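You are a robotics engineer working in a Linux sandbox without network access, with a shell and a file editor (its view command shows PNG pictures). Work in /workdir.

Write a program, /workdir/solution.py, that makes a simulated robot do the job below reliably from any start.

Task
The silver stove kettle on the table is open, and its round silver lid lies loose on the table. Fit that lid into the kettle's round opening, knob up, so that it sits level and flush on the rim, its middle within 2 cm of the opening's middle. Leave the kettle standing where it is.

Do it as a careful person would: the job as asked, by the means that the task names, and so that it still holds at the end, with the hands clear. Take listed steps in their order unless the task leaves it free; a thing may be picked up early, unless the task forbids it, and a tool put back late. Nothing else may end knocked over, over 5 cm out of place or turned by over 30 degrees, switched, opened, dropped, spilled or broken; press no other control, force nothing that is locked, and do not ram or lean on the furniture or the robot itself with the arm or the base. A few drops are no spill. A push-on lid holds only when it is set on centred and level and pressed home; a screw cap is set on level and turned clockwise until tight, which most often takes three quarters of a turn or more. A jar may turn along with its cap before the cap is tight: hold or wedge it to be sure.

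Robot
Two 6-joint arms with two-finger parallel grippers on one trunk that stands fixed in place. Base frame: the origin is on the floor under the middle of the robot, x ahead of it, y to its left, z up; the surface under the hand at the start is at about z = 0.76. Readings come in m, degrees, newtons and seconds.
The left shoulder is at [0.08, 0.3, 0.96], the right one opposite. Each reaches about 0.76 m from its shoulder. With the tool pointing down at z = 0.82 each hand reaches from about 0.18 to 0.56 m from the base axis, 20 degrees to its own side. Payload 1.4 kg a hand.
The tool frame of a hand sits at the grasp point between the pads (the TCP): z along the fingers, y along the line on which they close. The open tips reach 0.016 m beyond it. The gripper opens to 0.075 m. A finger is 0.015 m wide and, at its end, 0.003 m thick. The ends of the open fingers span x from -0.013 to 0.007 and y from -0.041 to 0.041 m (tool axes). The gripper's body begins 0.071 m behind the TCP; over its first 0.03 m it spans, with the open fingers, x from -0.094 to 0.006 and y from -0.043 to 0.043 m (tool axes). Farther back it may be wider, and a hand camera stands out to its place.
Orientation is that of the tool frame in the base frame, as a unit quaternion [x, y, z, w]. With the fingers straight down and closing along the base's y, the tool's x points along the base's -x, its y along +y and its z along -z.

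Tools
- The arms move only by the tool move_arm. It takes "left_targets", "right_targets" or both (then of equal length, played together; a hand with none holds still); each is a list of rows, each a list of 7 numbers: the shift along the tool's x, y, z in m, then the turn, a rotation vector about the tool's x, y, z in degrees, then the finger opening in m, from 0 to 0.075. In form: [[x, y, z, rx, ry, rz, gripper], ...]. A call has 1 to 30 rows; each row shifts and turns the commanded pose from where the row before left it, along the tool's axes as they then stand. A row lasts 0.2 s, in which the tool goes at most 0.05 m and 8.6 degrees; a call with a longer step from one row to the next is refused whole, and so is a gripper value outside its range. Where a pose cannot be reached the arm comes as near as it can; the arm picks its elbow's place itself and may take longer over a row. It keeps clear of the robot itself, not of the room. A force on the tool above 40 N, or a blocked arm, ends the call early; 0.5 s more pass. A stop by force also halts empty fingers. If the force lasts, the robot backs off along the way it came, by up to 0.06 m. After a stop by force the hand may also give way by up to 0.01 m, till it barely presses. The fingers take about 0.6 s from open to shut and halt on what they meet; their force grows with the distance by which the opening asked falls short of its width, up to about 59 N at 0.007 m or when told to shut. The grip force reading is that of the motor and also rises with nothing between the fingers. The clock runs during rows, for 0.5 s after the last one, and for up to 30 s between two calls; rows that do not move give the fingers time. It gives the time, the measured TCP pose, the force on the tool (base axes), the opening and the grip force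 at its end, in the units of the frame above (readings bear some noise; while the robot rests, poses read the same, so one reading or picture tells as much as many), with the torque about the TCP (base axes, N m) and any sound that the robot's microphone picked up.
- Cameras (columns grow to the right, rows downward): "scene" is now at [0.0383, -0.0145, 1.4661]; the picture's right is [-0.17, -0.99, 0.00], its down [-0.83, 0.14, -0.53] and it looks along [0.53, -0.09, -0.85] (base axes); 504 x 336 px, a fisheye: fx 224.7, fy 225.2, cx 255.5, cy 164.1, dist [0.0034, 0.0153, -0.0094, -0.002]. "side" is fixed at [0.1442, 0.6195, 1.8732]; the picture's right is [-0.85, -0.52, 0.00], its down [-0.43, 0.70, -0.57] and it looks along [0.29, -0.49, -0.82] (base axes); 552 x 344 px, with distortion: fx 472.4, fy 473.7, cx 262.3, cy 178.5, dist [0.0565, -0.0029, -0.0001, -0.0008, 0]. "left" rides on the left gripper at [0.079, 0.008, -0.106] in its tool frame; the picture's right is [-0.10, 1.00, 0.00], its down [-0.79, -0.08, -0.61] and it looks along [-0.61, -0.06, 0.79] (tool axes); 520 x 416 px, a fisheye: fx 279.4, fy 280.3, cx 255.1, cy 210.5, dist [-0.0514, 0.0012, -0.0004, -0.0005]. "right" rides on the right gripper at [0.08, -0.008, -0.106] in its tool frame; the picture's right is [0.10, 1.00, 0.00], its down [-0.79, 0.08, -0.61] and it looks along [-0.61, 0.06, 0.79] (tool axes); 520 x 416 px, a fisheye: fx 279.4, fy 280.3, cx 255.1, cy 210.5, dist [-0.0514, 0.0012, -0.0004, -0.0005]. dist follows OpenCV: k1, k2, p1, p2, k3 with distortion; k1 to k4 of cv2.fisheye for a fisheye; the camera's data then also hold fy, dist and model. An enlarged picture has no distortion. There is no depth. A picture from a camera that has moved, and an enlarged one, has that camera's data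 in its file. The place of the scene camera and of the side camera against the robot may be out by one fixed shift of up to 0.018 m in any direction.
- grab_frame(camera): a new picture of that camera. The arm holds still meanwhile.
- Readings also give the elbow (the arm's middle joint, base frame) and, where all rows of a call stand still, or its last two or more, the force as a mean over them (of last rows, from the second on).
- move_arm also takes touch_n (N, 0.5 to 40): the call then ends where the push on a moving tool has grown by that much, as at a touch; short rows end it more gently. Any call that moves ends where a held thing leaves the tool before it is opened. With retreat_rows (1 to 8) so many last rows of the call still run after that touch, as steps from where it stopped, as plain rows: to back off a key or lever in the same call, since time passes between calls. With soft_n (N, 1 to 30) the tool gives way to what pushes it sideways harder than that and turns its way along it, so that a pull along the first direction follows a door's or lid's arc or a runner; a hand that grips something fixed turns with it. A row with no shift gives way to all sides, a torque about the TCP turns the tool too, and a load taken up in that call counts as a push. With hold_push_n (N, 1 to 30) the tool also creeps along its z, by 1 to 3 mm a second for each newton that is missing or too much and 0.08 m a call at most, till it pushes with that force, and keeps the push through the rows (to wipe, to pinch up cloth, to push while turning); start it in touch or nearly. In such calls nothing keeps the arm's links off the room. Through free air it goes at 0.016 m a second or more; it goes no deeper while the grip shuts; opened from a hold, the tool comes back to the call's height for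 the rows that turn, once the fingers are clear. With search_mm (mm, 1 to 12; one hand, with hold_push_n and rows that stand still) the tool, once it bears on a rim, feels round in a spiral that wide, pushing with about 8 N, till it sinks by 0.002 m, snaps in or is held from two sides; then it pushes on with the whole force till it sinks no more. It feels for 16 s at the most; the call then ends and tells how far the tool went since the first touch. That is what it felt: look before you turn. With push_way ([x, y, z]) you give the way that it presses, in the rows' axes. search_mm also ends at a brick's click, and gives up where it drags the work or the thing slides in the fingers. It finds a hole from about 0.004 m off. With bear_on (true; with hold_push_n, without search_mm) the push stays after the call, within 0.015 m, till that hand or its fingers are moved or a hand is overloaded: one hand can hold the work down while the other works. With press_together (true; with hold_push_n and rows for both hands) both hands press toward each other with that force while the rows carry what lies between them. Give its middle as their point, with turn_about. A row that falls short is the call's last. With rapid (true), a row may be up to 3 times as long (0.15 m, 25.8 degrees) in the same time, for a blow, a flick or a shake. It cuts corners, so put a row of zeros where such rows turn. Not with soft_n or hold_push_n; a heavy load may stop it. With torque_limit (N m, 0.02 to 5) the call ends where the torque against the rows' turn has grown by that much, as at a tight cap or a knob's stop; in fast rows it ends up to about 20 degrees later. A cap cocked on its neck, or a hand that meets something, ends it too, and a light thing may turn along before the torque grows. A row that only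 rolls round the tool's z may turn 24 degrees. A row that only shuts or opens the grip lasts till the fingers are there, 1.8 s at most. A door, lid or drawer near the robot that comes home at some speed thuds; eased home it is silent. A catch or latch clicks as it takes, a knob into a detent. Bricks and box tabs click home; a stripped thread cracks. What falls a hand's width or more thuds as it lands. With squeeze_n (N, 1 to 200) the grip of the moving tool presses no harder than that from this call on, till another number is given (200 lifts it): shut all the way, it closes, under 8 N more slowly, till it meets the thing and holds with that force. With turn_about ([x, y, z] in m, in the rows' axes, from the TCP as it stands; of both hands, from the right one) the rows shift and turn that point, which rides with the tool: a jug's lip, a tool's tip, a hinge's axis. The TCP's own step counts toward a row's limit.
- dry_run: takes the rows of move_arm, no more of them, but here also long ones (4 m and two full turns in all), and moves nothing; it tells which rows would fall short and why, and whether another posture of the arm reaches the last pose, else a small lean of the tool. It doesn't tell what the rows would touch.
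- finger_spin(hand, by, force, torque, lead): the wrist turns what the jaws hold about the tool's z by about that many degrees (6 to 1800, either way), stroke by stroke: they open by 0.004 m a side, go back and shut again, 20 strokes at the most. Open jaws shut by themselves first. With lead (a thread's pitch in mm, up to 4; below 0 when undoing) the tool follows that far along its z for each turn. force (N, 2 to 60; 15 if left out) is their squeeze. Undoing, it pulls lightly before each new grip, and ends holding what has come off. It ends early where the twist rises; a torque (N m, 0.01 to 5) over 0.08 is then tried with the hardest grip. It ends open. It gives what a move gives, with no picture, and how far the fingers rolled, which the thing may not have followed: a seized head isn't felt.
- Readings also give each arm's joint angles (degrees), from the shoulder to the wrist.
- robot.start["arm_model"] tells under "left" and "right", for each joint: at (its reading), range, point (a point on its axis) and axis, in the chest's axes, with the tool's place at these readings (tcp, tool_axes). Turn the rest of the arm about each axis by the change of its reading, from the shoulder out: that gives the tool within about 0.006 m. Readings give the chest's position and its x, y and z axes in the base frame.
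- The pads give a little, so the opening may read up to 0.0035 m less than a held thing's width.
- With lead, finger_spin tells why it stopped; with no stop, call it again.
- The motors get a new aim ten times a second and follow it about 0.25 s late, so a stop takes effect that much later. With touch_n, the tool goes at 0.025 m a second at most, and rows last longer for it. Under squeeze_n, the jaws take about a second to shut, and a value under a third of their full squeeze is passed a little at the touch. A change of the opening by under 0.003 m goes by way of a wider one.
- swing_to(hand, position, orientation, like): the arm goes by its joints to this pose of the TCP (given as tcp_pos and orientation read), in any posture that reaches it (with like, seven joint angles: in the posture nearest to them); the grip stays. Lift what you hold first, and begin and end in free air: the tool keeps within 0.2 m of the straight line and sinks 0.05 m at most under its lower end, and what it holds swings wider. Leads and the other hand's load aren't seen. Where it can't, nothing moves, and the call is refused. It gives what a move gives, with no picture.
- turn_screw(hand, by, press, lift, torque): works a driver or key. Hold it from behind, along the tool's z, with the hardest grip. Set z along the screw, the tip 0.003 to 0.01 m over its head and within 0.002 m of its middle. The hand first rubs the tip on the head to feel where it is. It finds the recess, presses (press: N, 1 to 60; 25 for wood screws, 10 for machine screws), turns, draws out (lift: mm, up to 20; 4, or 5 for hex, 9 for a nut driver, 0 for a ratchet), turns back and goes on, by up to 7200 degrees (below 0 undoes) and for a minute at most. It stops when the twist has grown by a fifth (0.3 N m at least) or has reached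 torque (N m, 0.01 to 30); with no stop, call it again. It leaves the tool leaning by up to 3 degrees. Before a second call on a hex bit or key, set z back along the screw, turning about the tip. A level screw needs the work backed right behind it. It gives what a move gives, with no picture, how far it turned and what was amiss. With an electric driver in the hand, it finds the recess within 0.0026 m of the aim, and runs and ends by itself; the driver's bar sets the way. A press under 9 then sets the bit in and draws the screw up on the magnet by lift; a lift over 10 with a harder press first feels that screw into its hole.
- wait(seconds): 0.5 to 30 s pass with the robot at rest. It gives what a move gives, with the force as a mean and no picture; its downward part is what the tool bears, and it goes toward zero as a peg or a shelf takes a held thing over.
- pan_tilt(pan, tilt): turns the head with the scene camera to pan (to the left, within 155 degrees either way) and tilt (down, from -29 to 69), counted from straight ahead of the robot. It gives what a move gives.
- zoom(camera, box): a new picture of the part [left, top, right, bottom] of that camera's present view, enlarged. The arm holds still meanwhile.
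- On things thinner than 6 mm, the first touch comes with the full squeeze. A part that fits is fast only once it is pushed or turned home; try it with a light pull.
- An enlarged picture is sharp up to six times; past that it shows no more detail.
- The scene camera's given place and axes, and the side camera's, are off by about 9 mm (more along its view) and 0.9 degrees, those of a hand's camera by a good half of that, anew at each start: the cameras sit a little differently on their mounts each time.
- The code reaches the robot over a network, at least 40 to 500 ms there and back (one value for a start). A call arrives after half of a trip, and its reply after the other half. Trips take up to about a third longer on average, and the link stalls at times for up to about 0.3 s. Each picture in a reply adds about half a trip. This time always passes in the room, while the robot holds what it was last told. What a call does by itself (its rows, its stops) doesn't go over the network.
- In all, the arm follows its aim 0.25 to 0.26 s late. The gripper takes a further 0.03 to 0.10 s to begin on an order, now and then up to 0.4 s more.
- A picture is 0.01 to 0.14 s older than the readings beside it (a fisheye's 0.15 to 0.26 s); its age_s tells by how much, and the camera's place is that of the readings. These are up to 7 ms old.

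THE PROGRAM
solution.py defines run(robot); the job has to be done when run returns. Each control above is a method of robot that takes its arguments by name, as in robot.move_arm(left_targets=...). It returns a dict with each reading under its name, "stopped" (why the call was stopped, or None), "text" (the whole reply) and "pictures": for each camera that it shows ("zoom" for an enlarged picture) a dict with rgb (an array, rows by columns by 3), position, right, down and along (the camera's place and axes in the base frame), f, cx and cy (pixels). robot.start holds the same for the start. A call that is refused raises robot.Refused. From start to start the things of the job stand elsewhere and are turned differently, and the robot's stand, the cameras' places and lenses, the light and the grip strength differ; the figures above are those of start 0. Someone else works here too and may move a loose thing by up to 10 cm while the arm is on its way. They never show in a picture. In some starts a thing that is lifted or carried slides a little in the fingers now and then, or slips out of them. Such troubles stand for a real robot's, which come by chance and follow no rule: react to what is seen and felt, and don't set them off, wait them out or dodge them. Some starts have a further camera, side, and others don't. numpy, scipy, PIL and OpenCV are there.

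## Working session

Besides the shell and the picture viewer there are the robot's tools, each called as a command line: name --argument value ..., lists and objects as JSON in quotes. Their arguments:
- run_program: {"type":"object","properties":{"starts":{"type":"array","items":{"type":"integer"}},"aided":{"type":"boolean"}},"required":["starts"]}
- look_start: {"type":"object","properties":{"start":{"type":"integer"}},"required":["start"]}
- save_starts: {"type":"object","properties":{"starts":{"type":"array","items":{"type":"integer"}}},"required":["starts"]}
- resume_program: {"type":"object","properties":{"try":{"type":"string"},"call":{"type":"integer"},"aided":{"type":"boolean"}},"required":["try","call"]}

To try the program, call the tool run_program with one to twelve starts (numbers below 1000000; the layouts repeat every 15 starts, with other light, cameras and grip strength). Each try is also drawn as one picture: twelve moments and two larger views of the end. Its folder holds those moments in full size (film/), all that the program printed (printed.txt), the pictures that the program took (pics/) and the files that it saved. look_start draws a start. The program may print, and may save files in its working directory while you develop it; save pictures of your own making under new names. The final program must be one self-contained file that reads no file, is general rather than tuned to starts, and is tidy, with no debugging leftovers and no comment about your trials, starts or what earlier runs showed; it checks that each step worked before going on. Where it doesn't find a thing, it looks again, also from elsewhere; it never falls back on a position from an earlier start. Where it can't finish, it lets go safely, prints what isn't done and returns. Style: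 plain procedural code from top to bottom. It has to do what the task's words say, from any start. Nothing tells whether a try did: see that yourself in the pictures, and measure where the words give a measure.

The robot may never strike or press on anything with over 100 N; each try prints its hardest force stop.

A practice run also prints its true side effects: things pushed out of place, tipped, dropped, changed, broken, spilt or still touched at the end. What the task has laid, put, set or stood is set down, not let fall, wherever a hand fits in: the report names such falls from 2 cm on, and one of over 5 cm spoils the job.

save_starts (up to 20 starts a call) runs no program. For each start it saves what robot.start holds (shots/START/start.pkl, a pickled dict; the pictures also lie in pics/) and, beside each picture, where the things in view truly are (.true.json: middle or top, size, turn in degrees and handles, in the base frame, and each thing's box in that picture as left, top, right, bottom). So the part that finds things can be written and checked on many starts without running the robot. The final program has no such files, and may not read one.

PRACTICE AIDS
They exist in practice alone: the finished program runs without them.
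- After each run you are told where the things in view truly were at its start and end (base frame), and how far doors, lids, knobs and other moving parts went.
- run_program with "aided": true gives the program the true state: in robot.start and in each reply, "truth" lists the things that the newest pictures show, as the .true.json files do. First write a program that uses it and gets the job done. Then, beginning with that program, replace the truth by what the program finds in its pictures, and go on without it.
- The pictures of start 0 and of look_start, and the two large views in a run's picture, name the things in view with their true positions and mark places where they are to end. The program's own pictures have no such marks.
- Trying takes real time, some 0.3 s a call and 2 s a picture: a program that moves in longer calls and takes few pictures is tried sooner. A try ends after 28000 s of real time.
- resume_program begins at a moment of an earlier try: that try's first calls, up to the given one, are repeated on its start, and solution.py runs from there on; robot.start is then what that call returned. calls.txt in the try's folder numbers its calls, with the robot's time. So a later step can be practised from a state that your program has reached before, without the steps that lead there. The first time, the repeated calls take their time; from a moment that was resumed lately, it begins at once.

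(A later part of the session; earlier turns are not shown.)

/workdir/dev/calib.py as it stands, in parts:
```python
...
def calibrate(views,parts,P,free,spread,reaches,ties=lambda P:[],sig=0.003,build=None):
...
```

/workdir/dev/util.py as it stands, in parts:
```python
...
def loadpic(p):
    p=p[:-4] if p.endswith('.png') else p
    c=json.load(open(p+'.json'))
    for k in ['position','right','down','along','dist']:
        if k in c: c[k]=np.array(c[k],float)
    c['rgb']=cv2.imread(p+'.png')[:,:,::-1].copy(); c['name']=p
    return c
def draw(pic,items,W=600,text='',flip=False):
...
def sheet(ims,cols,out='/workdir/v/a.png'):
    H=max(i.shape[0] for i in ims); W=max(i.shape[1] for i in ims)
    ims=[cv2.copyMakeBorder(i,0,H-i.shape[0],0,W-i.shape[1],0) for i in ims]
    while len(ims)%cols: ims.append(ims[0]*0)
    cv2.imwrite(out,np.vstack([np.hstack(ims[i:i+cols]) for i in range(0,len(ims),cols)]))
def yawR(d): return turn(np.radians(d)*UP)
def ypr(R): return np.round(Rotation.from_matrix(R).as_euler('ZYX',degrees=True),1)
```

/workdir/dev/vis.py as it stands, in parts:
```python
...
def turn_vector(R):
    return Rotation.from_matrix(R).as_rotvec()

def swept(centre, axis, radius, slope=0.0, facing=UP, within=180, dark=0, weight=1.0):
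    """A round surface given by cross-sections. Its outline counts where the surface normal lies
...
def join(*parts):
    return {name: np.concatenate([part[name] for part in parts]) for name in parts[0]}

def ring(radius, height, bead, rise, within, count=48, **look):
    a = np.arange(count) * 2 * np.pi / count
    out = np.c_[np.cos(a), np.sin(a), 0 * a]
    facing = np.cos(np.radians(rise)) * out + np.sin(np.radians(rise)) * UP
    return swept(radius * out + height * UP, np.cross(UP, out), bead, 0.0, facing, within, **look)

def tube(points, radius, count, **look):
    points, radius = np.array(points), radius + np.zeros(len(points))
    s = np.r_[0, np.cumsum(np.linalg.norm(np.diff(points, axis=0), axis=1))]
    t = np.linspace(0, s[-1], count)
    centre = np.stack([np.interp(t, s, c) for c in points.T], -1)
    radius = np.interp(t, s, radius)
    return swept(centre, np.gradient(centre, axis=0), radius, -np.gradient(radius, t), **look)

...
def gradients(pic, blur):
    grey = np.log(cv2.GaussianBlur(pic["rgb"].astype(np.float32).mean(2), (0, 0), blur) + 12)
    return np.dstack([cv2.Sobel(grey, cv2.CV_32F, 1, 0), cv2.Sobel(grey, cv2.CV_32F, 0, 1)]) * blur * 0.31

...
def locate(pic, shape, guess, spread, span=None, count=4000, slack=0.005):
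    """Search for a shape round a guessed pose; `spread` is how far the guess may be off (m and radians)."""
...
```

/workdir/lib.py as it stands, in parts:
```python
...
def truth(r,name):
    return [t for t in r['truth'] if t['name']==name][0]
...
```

View /workdir/v/a.png

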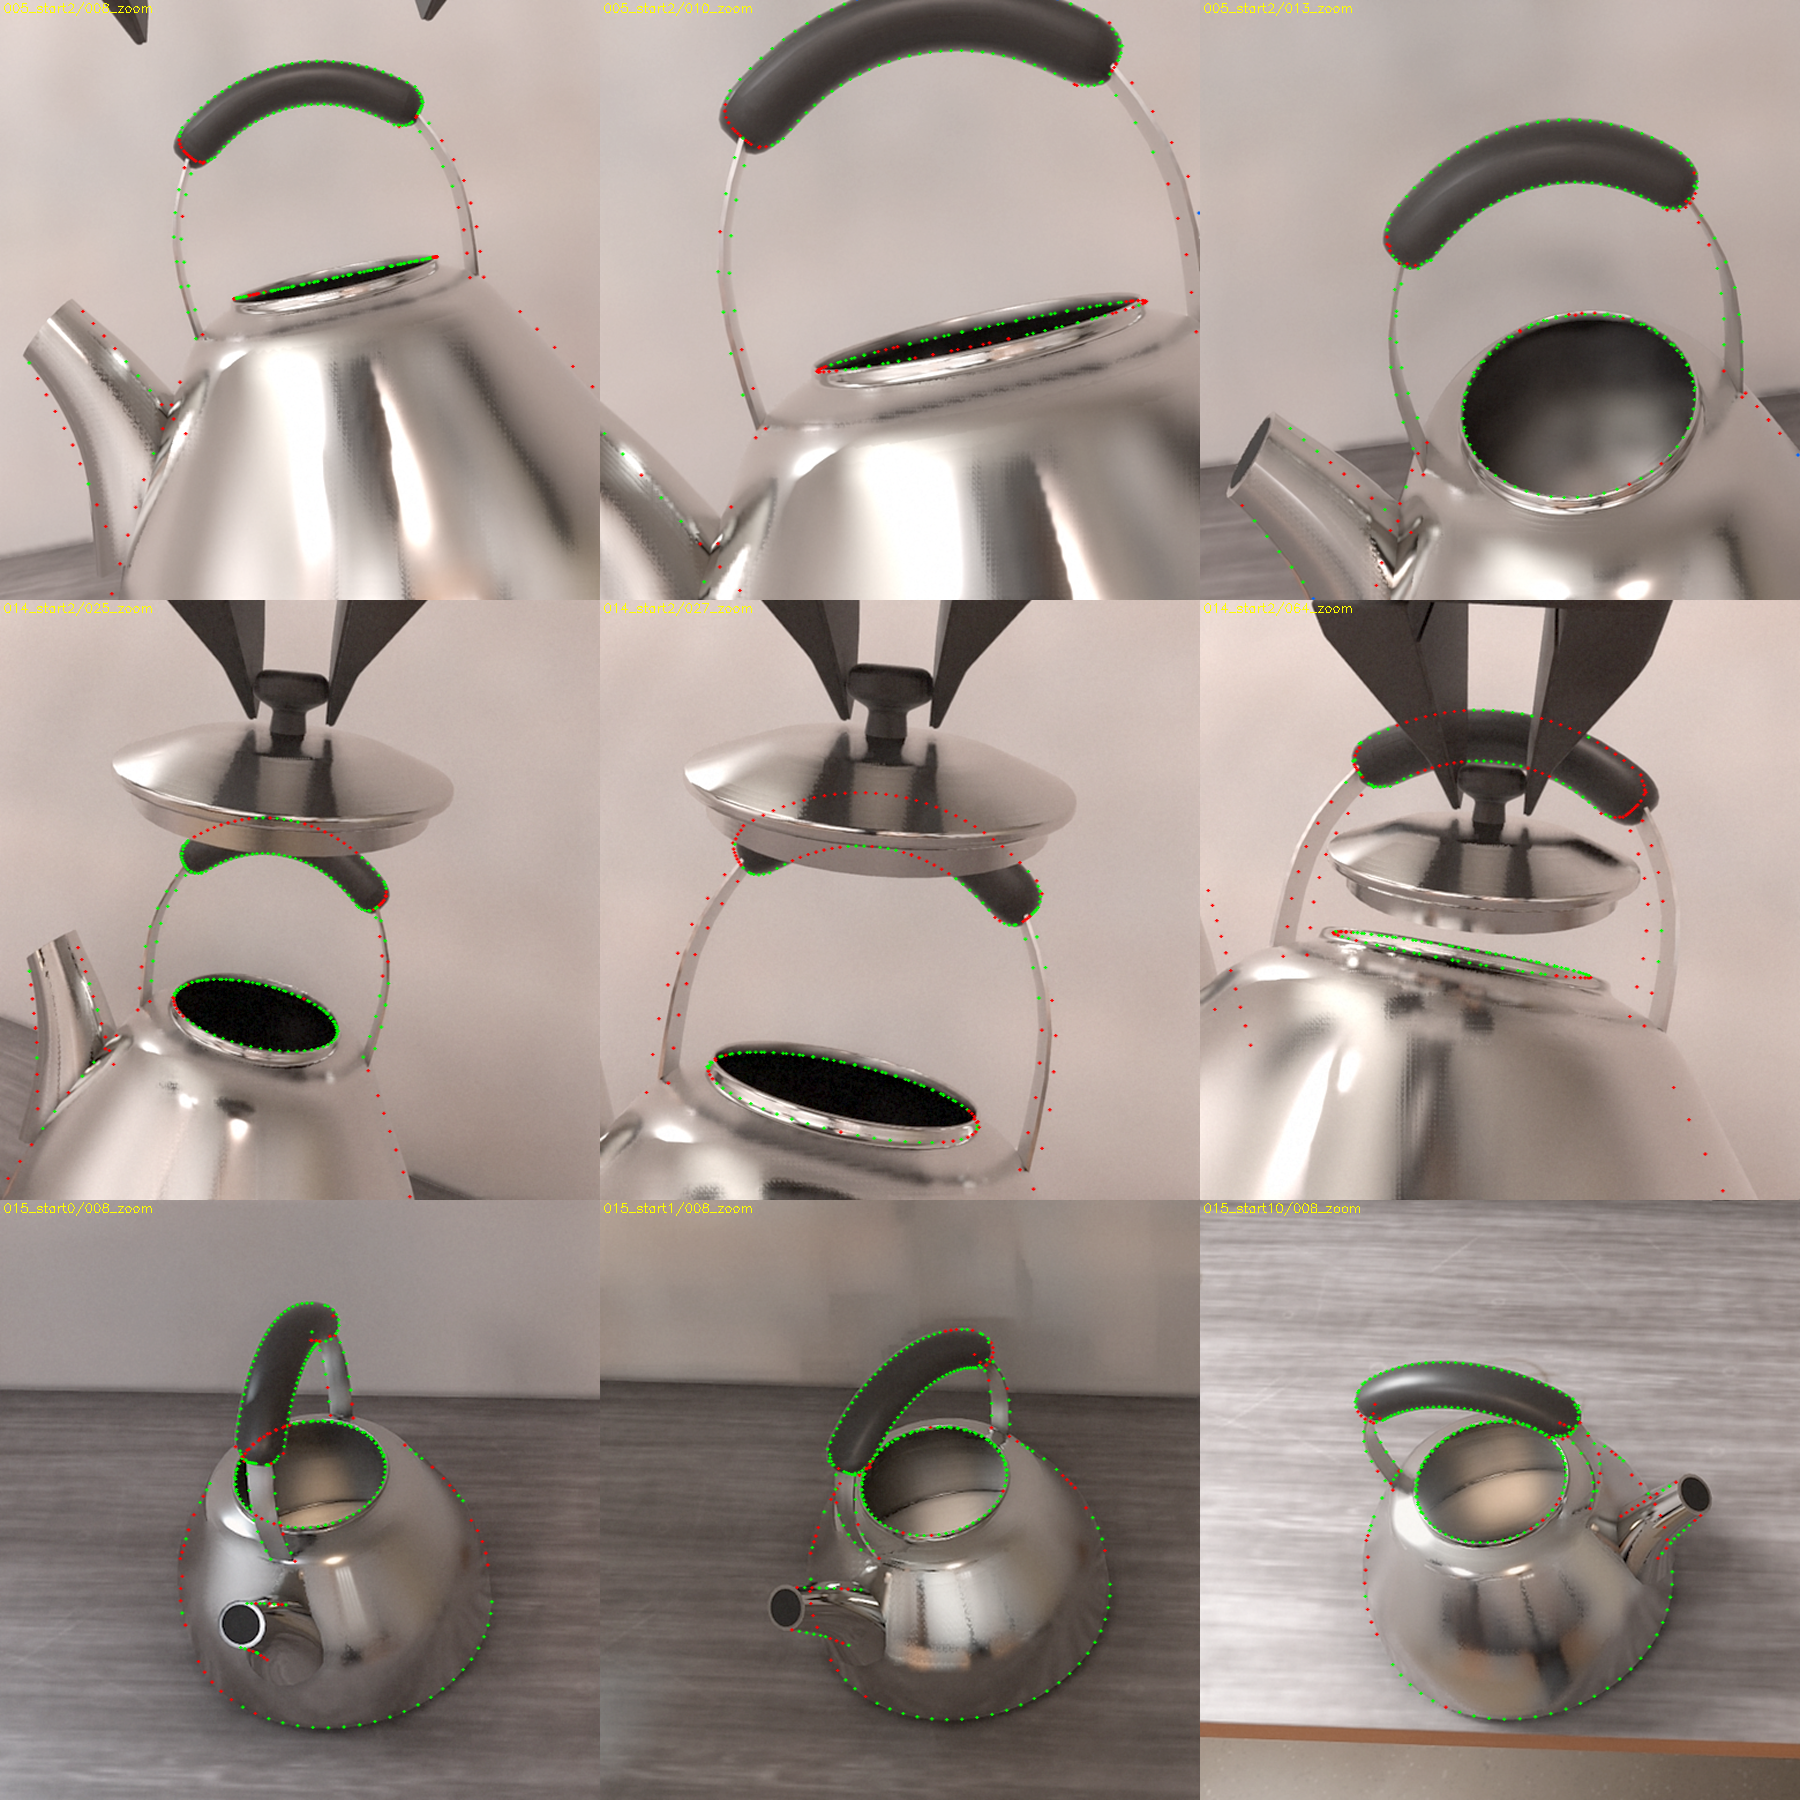

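```bash
cd /workdir/dev; cat > shapes.py <<'E'
from vis import *
KP={'hy': 0.0024, 'hz': 0.2138, 'hR': 0.0782, 'ha': 0.77, 'hr': 0.0102, 'hc': 0.006, 'hl':0.005,'hq':0.0,'ht':0.0,'rr': 0.0445, 'rz': 0.1254, 'br': 0.0964, 'bz': 0.0053, 'wr': 0.0995, 'wz': 0.0308, 's0x': -0.0842, 's0z': 0.0753, 's0r': 0.0177, 's1x': -0.0995, 's1z': 0.0991, 's1r': 0.0146, 's2x': -0.1187, 's2z': 0.1253, 's2r': 0.0123, 't0': 0.0607, 't1': 0.0649, 't2': 0.0667, 't3': 0.0644, 't4': 0.0592, 'tw': 0.0066, 'c0': 0.0985, 'c1': 0.0853, 'c2': 0.0692,
 'nr':0.0455,'nz':0.124,'fr':0.044,'fz':0.1215,'or':0.0455,'oz':0.124}
Y=np.array([0,1.,0])
def kettle_parts(P=KP):
    a=np.linspace(-P['ha'],P['ha'],27)
    arc=np.c_[P['hR']*np.sin(a),0*a,P['hz']-P['hR']*(1-np.cos(a))+P['hq']*(a/0.75)**4]
    T=np.c_[np.cos(a),0*a,-np.sin(a)]
    r=P['hr']+P['ht']*(a/0.75)**2
    parts={'handle':join(*[swept(arc+s*P['hy']*Y,T,r,facing=s*Y,within=90,dark=1,weight=1.5) for s in (-1,1)])}
    ph=np.radians(np.arange(10,81,10))
    parts['ends']=join(*[swept(arc[i]+y*P['hy']*Y+s*T[i]*P['hl']*np.sin(ph)[:,None],s*T[i],r[0]-P['hc']*(1-np.cos(ph)),np.tan(ph)*P['hc']/P['hl'],facing=y*Y,within=90,dark=1,weight=1.5) for i,s in ((0,-1),(-1,1)) for y in (-1,1)])
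    parts['rim']=ring(P['rr'],P['rz'],0.0,180,90,64,weight=1.5)
    parts['near']=ring(P['nr'],P['nz'],0.0015,135,45,64,dark=-1)
    parts['far']=ring(P['fr'],P['fz'],0.0,225,45,64,dark=-1,weight=0.5)
    parts['rimout']=ring(P['or'],P['oz'],0.0015,40,50,64,weight=0.5)
    parts['base']=ring(P['br'],P['bz'],0.004,-45,45,64,weight=0.5)
    parts['belly']=ring(P['wr']-0.01,P['wz'],0.01,10,12,64,weight=0.5)
    parts['body']=tube([[0,0,0.045],[0,0,0.075],[0,0,0.102]],np.array([P['c0'],P['c1'],P['c2']]),10,weight=0.3)
    parts['spout']=tube([[P['s%dx'%i],0,P['s%dz'%i]] for i in range(3)],np.array([P['s%dr'%i] for i in range(3)]),10,weight=0.7)
    z=[0.115,0.133,0.151,0.167,0.181]
    parts['straps']=join(*[tube([[s*P['t%d'%i],y*P['tw'],z[i]] for i in range(5)],0.0007,8,weight=0.3,facing=np.array([0,y,0.]),within=90) for s in (-1,1) for y in (-1,1)])
    return parts
def kettle(P,scene):
    d=kettle_parts(P)
    return join(*[d[k] for k in (['handle','ends','rim','base','belly','body','spout','straps'] if scene else ['handle','ends','near','far','rimout','spout','straps'])])
LP=dict(kr=0.0085,kb=0.003,kt=0.034,kl=0.0305,st=0.0056,er=0.048,ez=0.0075,eb=0.001,fr=0.043,fz=0.0005)
def lid_parts(P=LP):
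    parts={'top':ring(P['kr'],P['kt'],P['kb'],45,50,24,dark=1,weight=1.5),
           'low':ring(P['kr'],P['kl'],P['kb'],-20,25,24,dark=1,weight=1),
           'topside':tube([[0,0,P['kl']],[0,0,P['kt']]],P['kr']+P['kb'],3,dark=1,weight=1.5),
           'stem':tube([[0,0,0.017],[0,0,0.022]],P['st'],3,dark=1,weight=1),
           'edge':ring(P['er'],P['ez'],P['eb'],0,90,72),
           'flange':ring(P['fr'],P['fz'],0.0005,-75,25,72,weight=0.7)}
    return parts
E
cat > a3.py <<'E'
from calib import *; from shapes import *
V=[[loadpic(n),p,R,(p,R)] for n,p,R in pickle.load(open('k_scene.pkl','rb'))+pickle.load(open('k_hand.pkl','rb'))]
for v in V[:12]:
    T=pickle.load(open(v[0]['name'].split('/pics')[0]+'/truth.pkl','rb'))['stove kettle']
    v[3]=(np.r_[T['handles'][0][:2],0.76],yawR(T['yaw']))
sp=np.array([.02,.02,.015,.03,.03,.05])
def hide(v,poly):
    m=np.zeros((600,600),np.uint8); cv2.fillPoly(m,[np.array(poly)],1); v[0]['hidden']=cv2.resize(m[::-1,::-1],(520,520))>0
hide(V[15],[(100,0),(100,200),(200,248),(380,262),(460,200),(460,0)]); hide(V[16],[(80,0),(80,190),(120,235),(200,265),(340,282),(440,268),(490,200),(490,0)])
hide(V[17],[(110,0),(130,45),(240,190),(240,212),(335,222),(345,195),(465,65),(465,0)])
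P=calibrate(V,None,KP,list(KP),sp,[.006]*4+[.004]*5+[.003]*4+[.002]*5+[.001]*4,lambda P:[({'wr':1},0.0995,1e-4),({'hz':1,'hr':1},0.224,1e-4)],build=lambda P,v:kettle(P,'015' in v[0]['name']))
K=kettle(P,0)
sheet([draw(v[0],[(K,v[1],v[2])],900,flip=True) for v in [V[13],V[14],V[16],V[17]]],2)
for v in V[12:]: print(np.round((v[1]-[0.59,0.076,0.76])*1000),ypr(yawR(-82).T@v[2]))
pickle.dump(P,open('KP.pkl','wb')); pickle.dump([(v[0]['name'],v[1],v[2]) for v in V[12:]],open('k_hand.pkl','wb'))
E
time python3 a3.py
```

```text
support [0.68 0.69 0.76 0.67 0.6  0.71 0.54 0.69 0.79 0.68 0.6  0.65 0.76 0.73
 0.79 0.82 0.74 0.66]
{'hy': 0.0024, 'hz': 0.2138, 'hR': 0.077, 'ha': 0.6908, 'hr': 0.0102, 'hc': 0.0062, 'hl': 0.012, 'hq': 0.0005, 'ht': -0.0002, 'rr': 0.0444, 'rz': 0.1254, 'br': 0.0964, 'bz': 0.0057, 'wr': 0.0995, 'wz': 0.0316, 's0x': -0.0837, 's0z': 0.0755, 's0r': 0.0168, 's1x': -0.0988, 's1z': 0.0996, 's1r': 0.0142, 's2x': -0.118, 's2z': 0.1258, 's2r': 0.0124, 't0': 0.0605, 't1': 0.0642, 't2': 0.0664, 't3': 0.0644, 't4': 0.0592, 'tw': 0.0067, 'c0': 0.0992, 'c1': 0.0867, 'c2': 0.0696, 'nr': 0.0447, 'nz': 0.1255, 'fr': 0.045, 'fz': 0.1249, 'or': 0.0446, 'oz': 0.1234}
[ -8. -33.  19.] [-0.8 -5.3 -0. ]
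[ -8. -34.  19.] [ 1.7 -5.4 -0.2]
[ 10. -43.  16.] [-0.2 -5.4  2.3]
[-6. 31. 27.] [-0.7  4.9  1.2]
[-9. 23. 25.] [1.1 4.8 1.5]
[12. 23. 24.] [-1.   4.8  8.2]
real	0m24.028s
user	0m40.501s
sys	0m0.096s
```

View /workdir/v/a.png

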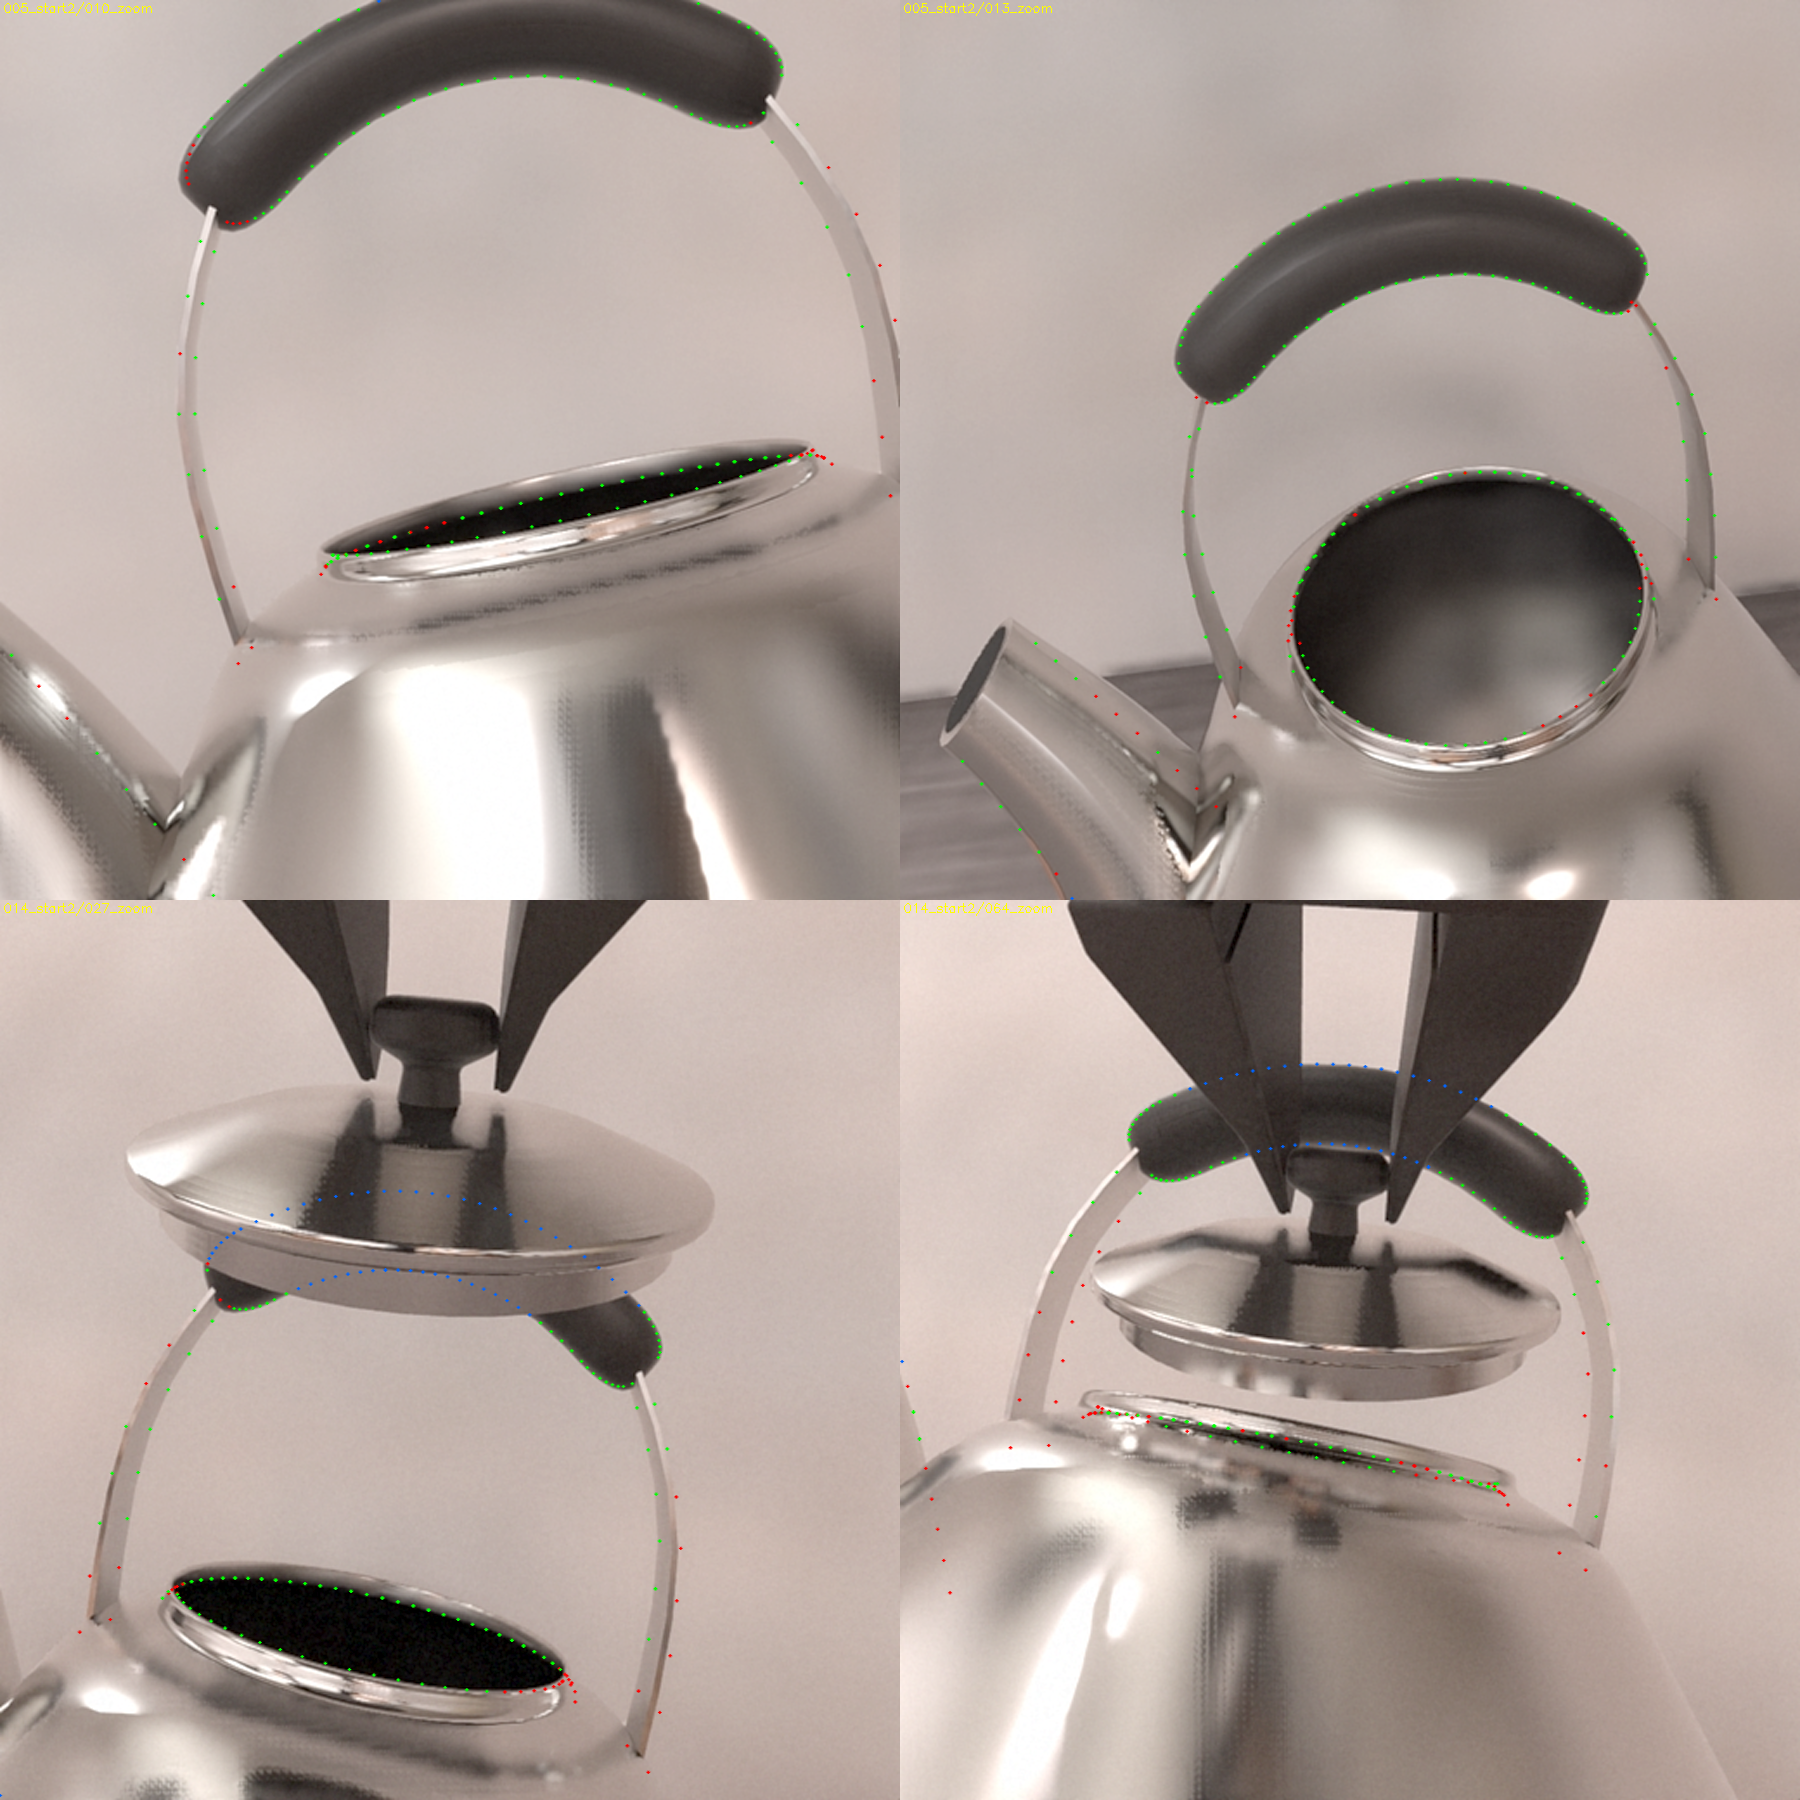

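```bash
cd /workdir/dev; python3 - <<'E'
import pickle
s=open('vis.py').read()
s=s.replace('''    grey = np.log(cv2.GaussianBlur(pic["rgb"].astype(np.float32).mean(2), (0, 0), blur) + 12)
    return np.dstack([cv2.Sobel(grey, cv2.CV_32F, 1, 0), cv2.Sobel(grey, cv2.CV_32F, 0, 1)]) * blur * 0.31''','''    grey = cv2.GaussianBlur(pic["rgb"].astype(np.float32).mean(2), (0, 0), blur)
    level = cv2.GaussianBlur(grey, (0, 0), 6 * blur) + 12
    return np.dstack([cv2.Sobel(grey, cv2.CV_32F, dx, 1 - dx) / level for dx in (1, 0)]) * np.float32(0.31 * blur)''')
open('vis.py','w').write(s)
P=pickle.load(open('KP.pkl','rb')); P.update(fz=0.121,fr=0.0445,nz=0.124,nr=0.0455,tw=0.006,s2r=0.0124)
s=open('shapes.py').read()
i=s.index('KP='); j=s.index('Y=np')
s=s[:i]+'KP='+repr({k:round(float(v),4) for k,v in P.items()})+'\n'+s[j:]
s=s.replace("['handle','ends','near','far','rimout','spout','straps'])","['handle','ends','near','far','straps'] if low==0 else ['handle','ends','straps'])").replace("def kettle(P,scene)","def kettle(P,scene,low=0)")
s=s.replace("z=[0.115,","z=[0.118,")
open('shapes.py','w').write(s)
s=open('a3.py').read()
s=s.replace("kettle(P,'015' in v[0]['name'])","kettle(P,'015' in v[0]['name'],'064' in v[0]['name'])")
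s=s.replace("P=calibrate(","""V[17][1],V[17][2]=V[16][1].copy(),V[16][2].copy(); V[17][3]=(V[16][1],V[16][2])
P=calibrate(""").replace("({'wr':1},0.0995,1e-4),","({'wr':1},0.0995,1e-4),({'nz':1},0.124,2e-4),")
open('a3.py','w').write(s)
E
time python3 a3.py
```

```text
support [0.67 0.66 0.73 0.64 0.6  0.72 0.53 0.69 0.79 0.65 0.56 0.62 0.85 0.79
 0.78 0.85 0.81 0.84]
{'hy': 0.0022, 'hz': 0.2134, 'hR': 0.0775, 'ha': 0.6671, 'hr': 0.0105, 'hc': 0.0054, 'hl': 0.0143, 'hq': 0.0003, 'ht': -0.0001, 'rr': 0.0447, 'rz': 0.1255, 'br': 0.0965, 'bz': 0.0054, 'wr': 0.0995, 'wz': 0.0324, 's0x': -0.0839, 's0z': 0.0754, 's0r': 0.017, 's1x': -0.0988, 's1z': 0.0997, 's1r': 0.0156, 's2x': -0.1186, 's2z': 0.1253, 's2r': 0.0122, 't0': 0.0613, 't1': 0.065, 't2': 0.0668, 't3': 0.0648, 't4': 0.0593, 'tw': 0.0068, 'c0': 0.0994, 'c1': 0.087, 'c2': 0.0697, 'nr': 0.0449, 'nz': 0.1241, 'fr': 0.0462, 'fz': 0.1235, 'or': 0.0446, 'oz': 0.1234}
[ -2. -32.  21.] [-1.3 -5.4  0.7]
[ -4. -34.  21.] [ 0.2 -5.7  0.3]
[ 12. -43.  15.] [-0.2 -5.5  2.2]
[-3. 31. 27.] [-0.5  4.8  1.8]
[-6. 23. 26.] [0.2 4.7 1.7]
[-9. 20. 24.] [-0.6  4.5  1.6]
real	0m24.118s
user	0m40.699s
sys	0m0.220s
```

View /workdir/v/a.png

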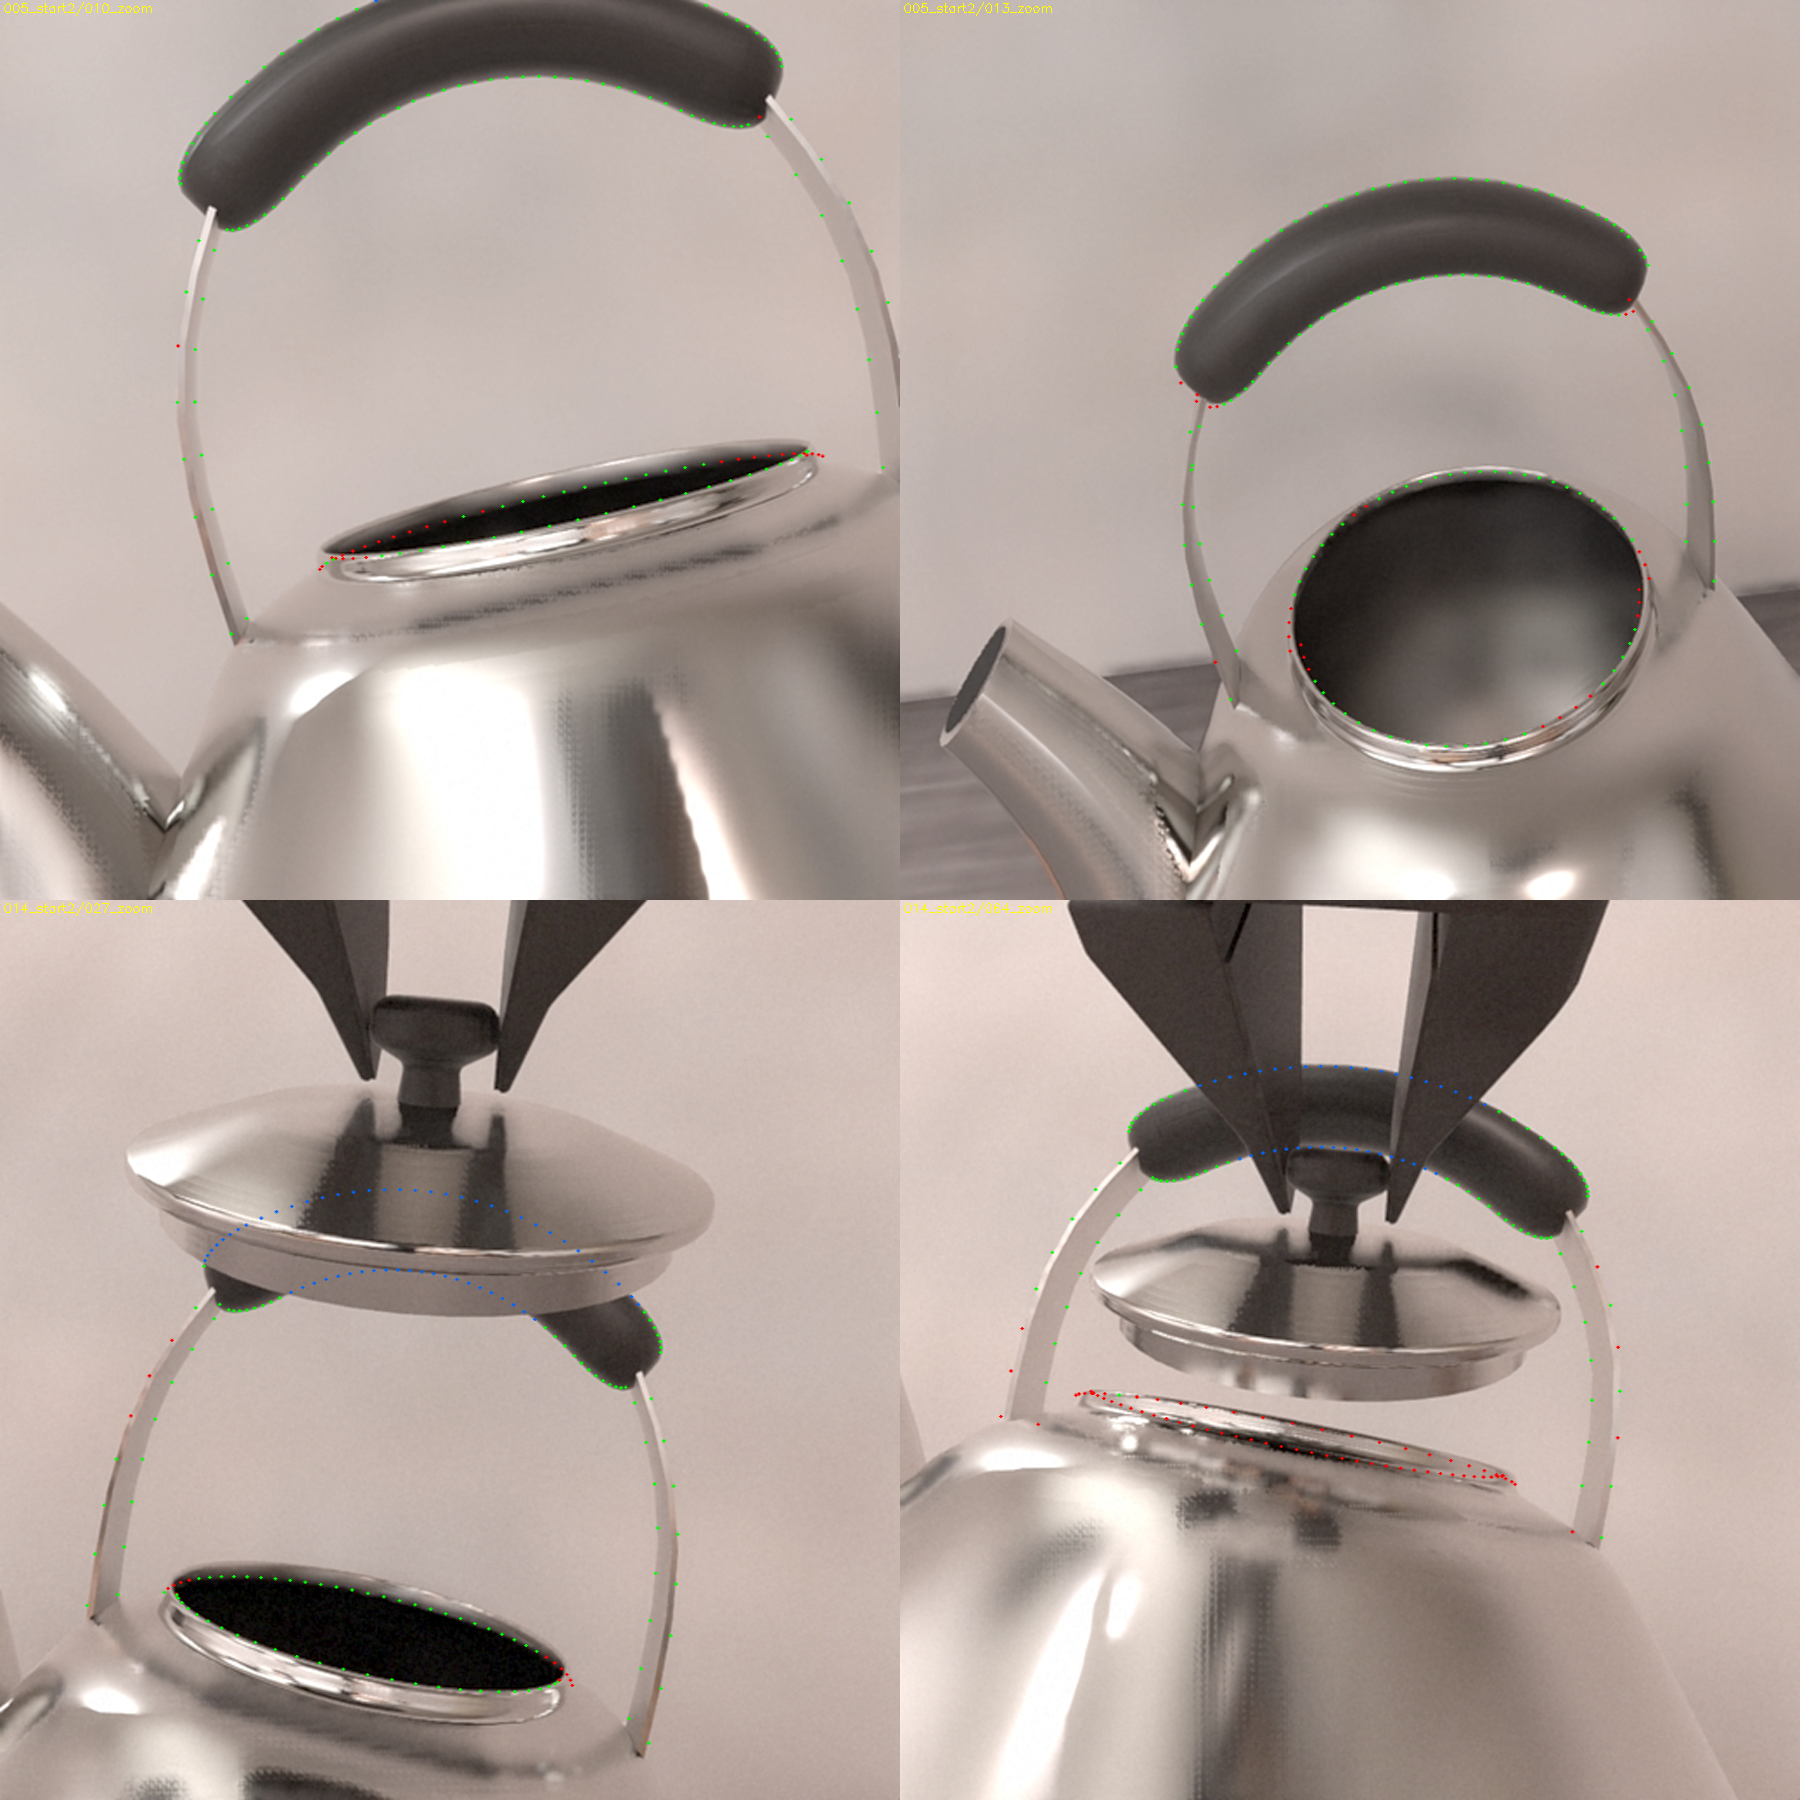

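```bash
cd /workdir/dev; cat >> shapes.py <<'E'
FP=dict(i0=-0.0055,i1=-0.012,i2=-0.031,o0=0.0032,o1=0.0072,o2=0.016,tz=0.016,tx=0.005,ox=0.007)
def finger_parts(P,w):
    parts={}
    for s in (-1,1):
        y=s*w/2
        parts['in%d'%s]=tube([[P['i0'],y,0.0145],[P['i1'],y,0.005],[P['i2'],y,-0.016]],0,14,facing=-s*Y,within=90,dark=1,weight=0.5)
        parts['out%d'%s]=tube([[P['ox'],y+s*P['o0'],0.014],[P['ox'],y+s*P['o1'],-0.004],[P['ox'],y+s*P['o2'],-0.02]],0,14,facing=s*Y,within=90,dark=1)
        parts['tip%d'%s]=tube([[P['tx'],y+s*0.0008,P['tz']],[P['tx'],y+s*0.0018,P['tz']]],0,2,facing=UP,within=90,dark=1,weight=3)
    return parts
E
cat > a4.py <<'E'
from calib import *; from shapes import *
def toolpic(d,hand,f):
    pic=loadpic(d+'/pics/'+f); st=pickle.load(open('../shots/%s/start.pkl'%d.split('start')[-1],'rb'))
    p=np.array(st[hand+'_tcp_pos']); R=Rotation.from_quat(st[hand+'_orientation']).as_matrix(); c=st['pictures'][hand]
    pic['position']=R.T@(np.array(c['position'])-p)
    for k in ['right','down','along']: pic[k]=R.T@np.array(c[k])
    return pic
if __name__=='__main__':
    V=[]
    F=join(*finger_parts(FP,0.075).values()); g=(np.zeros(3),np.eye(3)); sp=np.array([.004,.004,.004,.012,.012,.012])
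    for d in sorted(glob.glob('../runs/015_start*')):
        for hand,f in (('left','010_zoom'),('right','011_zoom')):
            pic=toolpic(d,hand,f); p,R,s=locate(pic,F,g,sp,count=2000,slack=0.002); V.append([pic,p,R,g])
            if len(V)<5: print(np.round(pic['position'],4),np.round(pic['along'],3))
    P=calibrate(V,lambda P:finger_parts(P,0.075),FP,[k for k in FP if k not in('ox','tz')],sp,[.003]*4+[.002]*4+[.001]*4,sig=0.005)
    F=join(*finger_parts(P,0.075).values())
    A=np.array([np.r_[v[1]*1000,np.degrees(turn_vector(v[2]))] for v in V]); print(np.round(A.mean(0),1),np.round(A.std(0),1),np.round(np.abs(A).max(0),1))
    sheet([draw(v[0],[(F,v[1],v[2])],900) for v in V[:2]],2)
E
python3 a4.py
```

```text
[ 0.0794  0.008  -0.1069] [-0.61 -0.06  0.79]
[ 0.0798 -0.0069 -0.1067] [-0.61  0.06  0.79]
[ 0.0794  0.0078 -0.1066] [-0.609 -0.06   0.791]
[ 0.0787 -0.0086 -0.1066] [-0.609  0.06   0.791]
support [0.76 0.77 0.69 0.74 0.4  0.8  0.77 0.8  0.71 0.79 0.73 0.79 0.74 0.79
 0.74 0.25 0.79 0.79 0.79 0.78 0.37 0.79 0.77 0.79]
{'i0': -0.0069, 'i1': -0.0159, 'i2': -0.0296, 'o0': 0.0028, 'o1': 0.0058, 'o2': 0.0105, 'tz': 0.016, 'tx': 0.0071, 'ox': 0.007}
[-0.8  0.9 -0.7 -0.1 -0.   0.1] [3.5 2.8 3.8 0.1 0.1 0.1] [7.2 5.7 6.4 0.3 0.2 0.3]
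```

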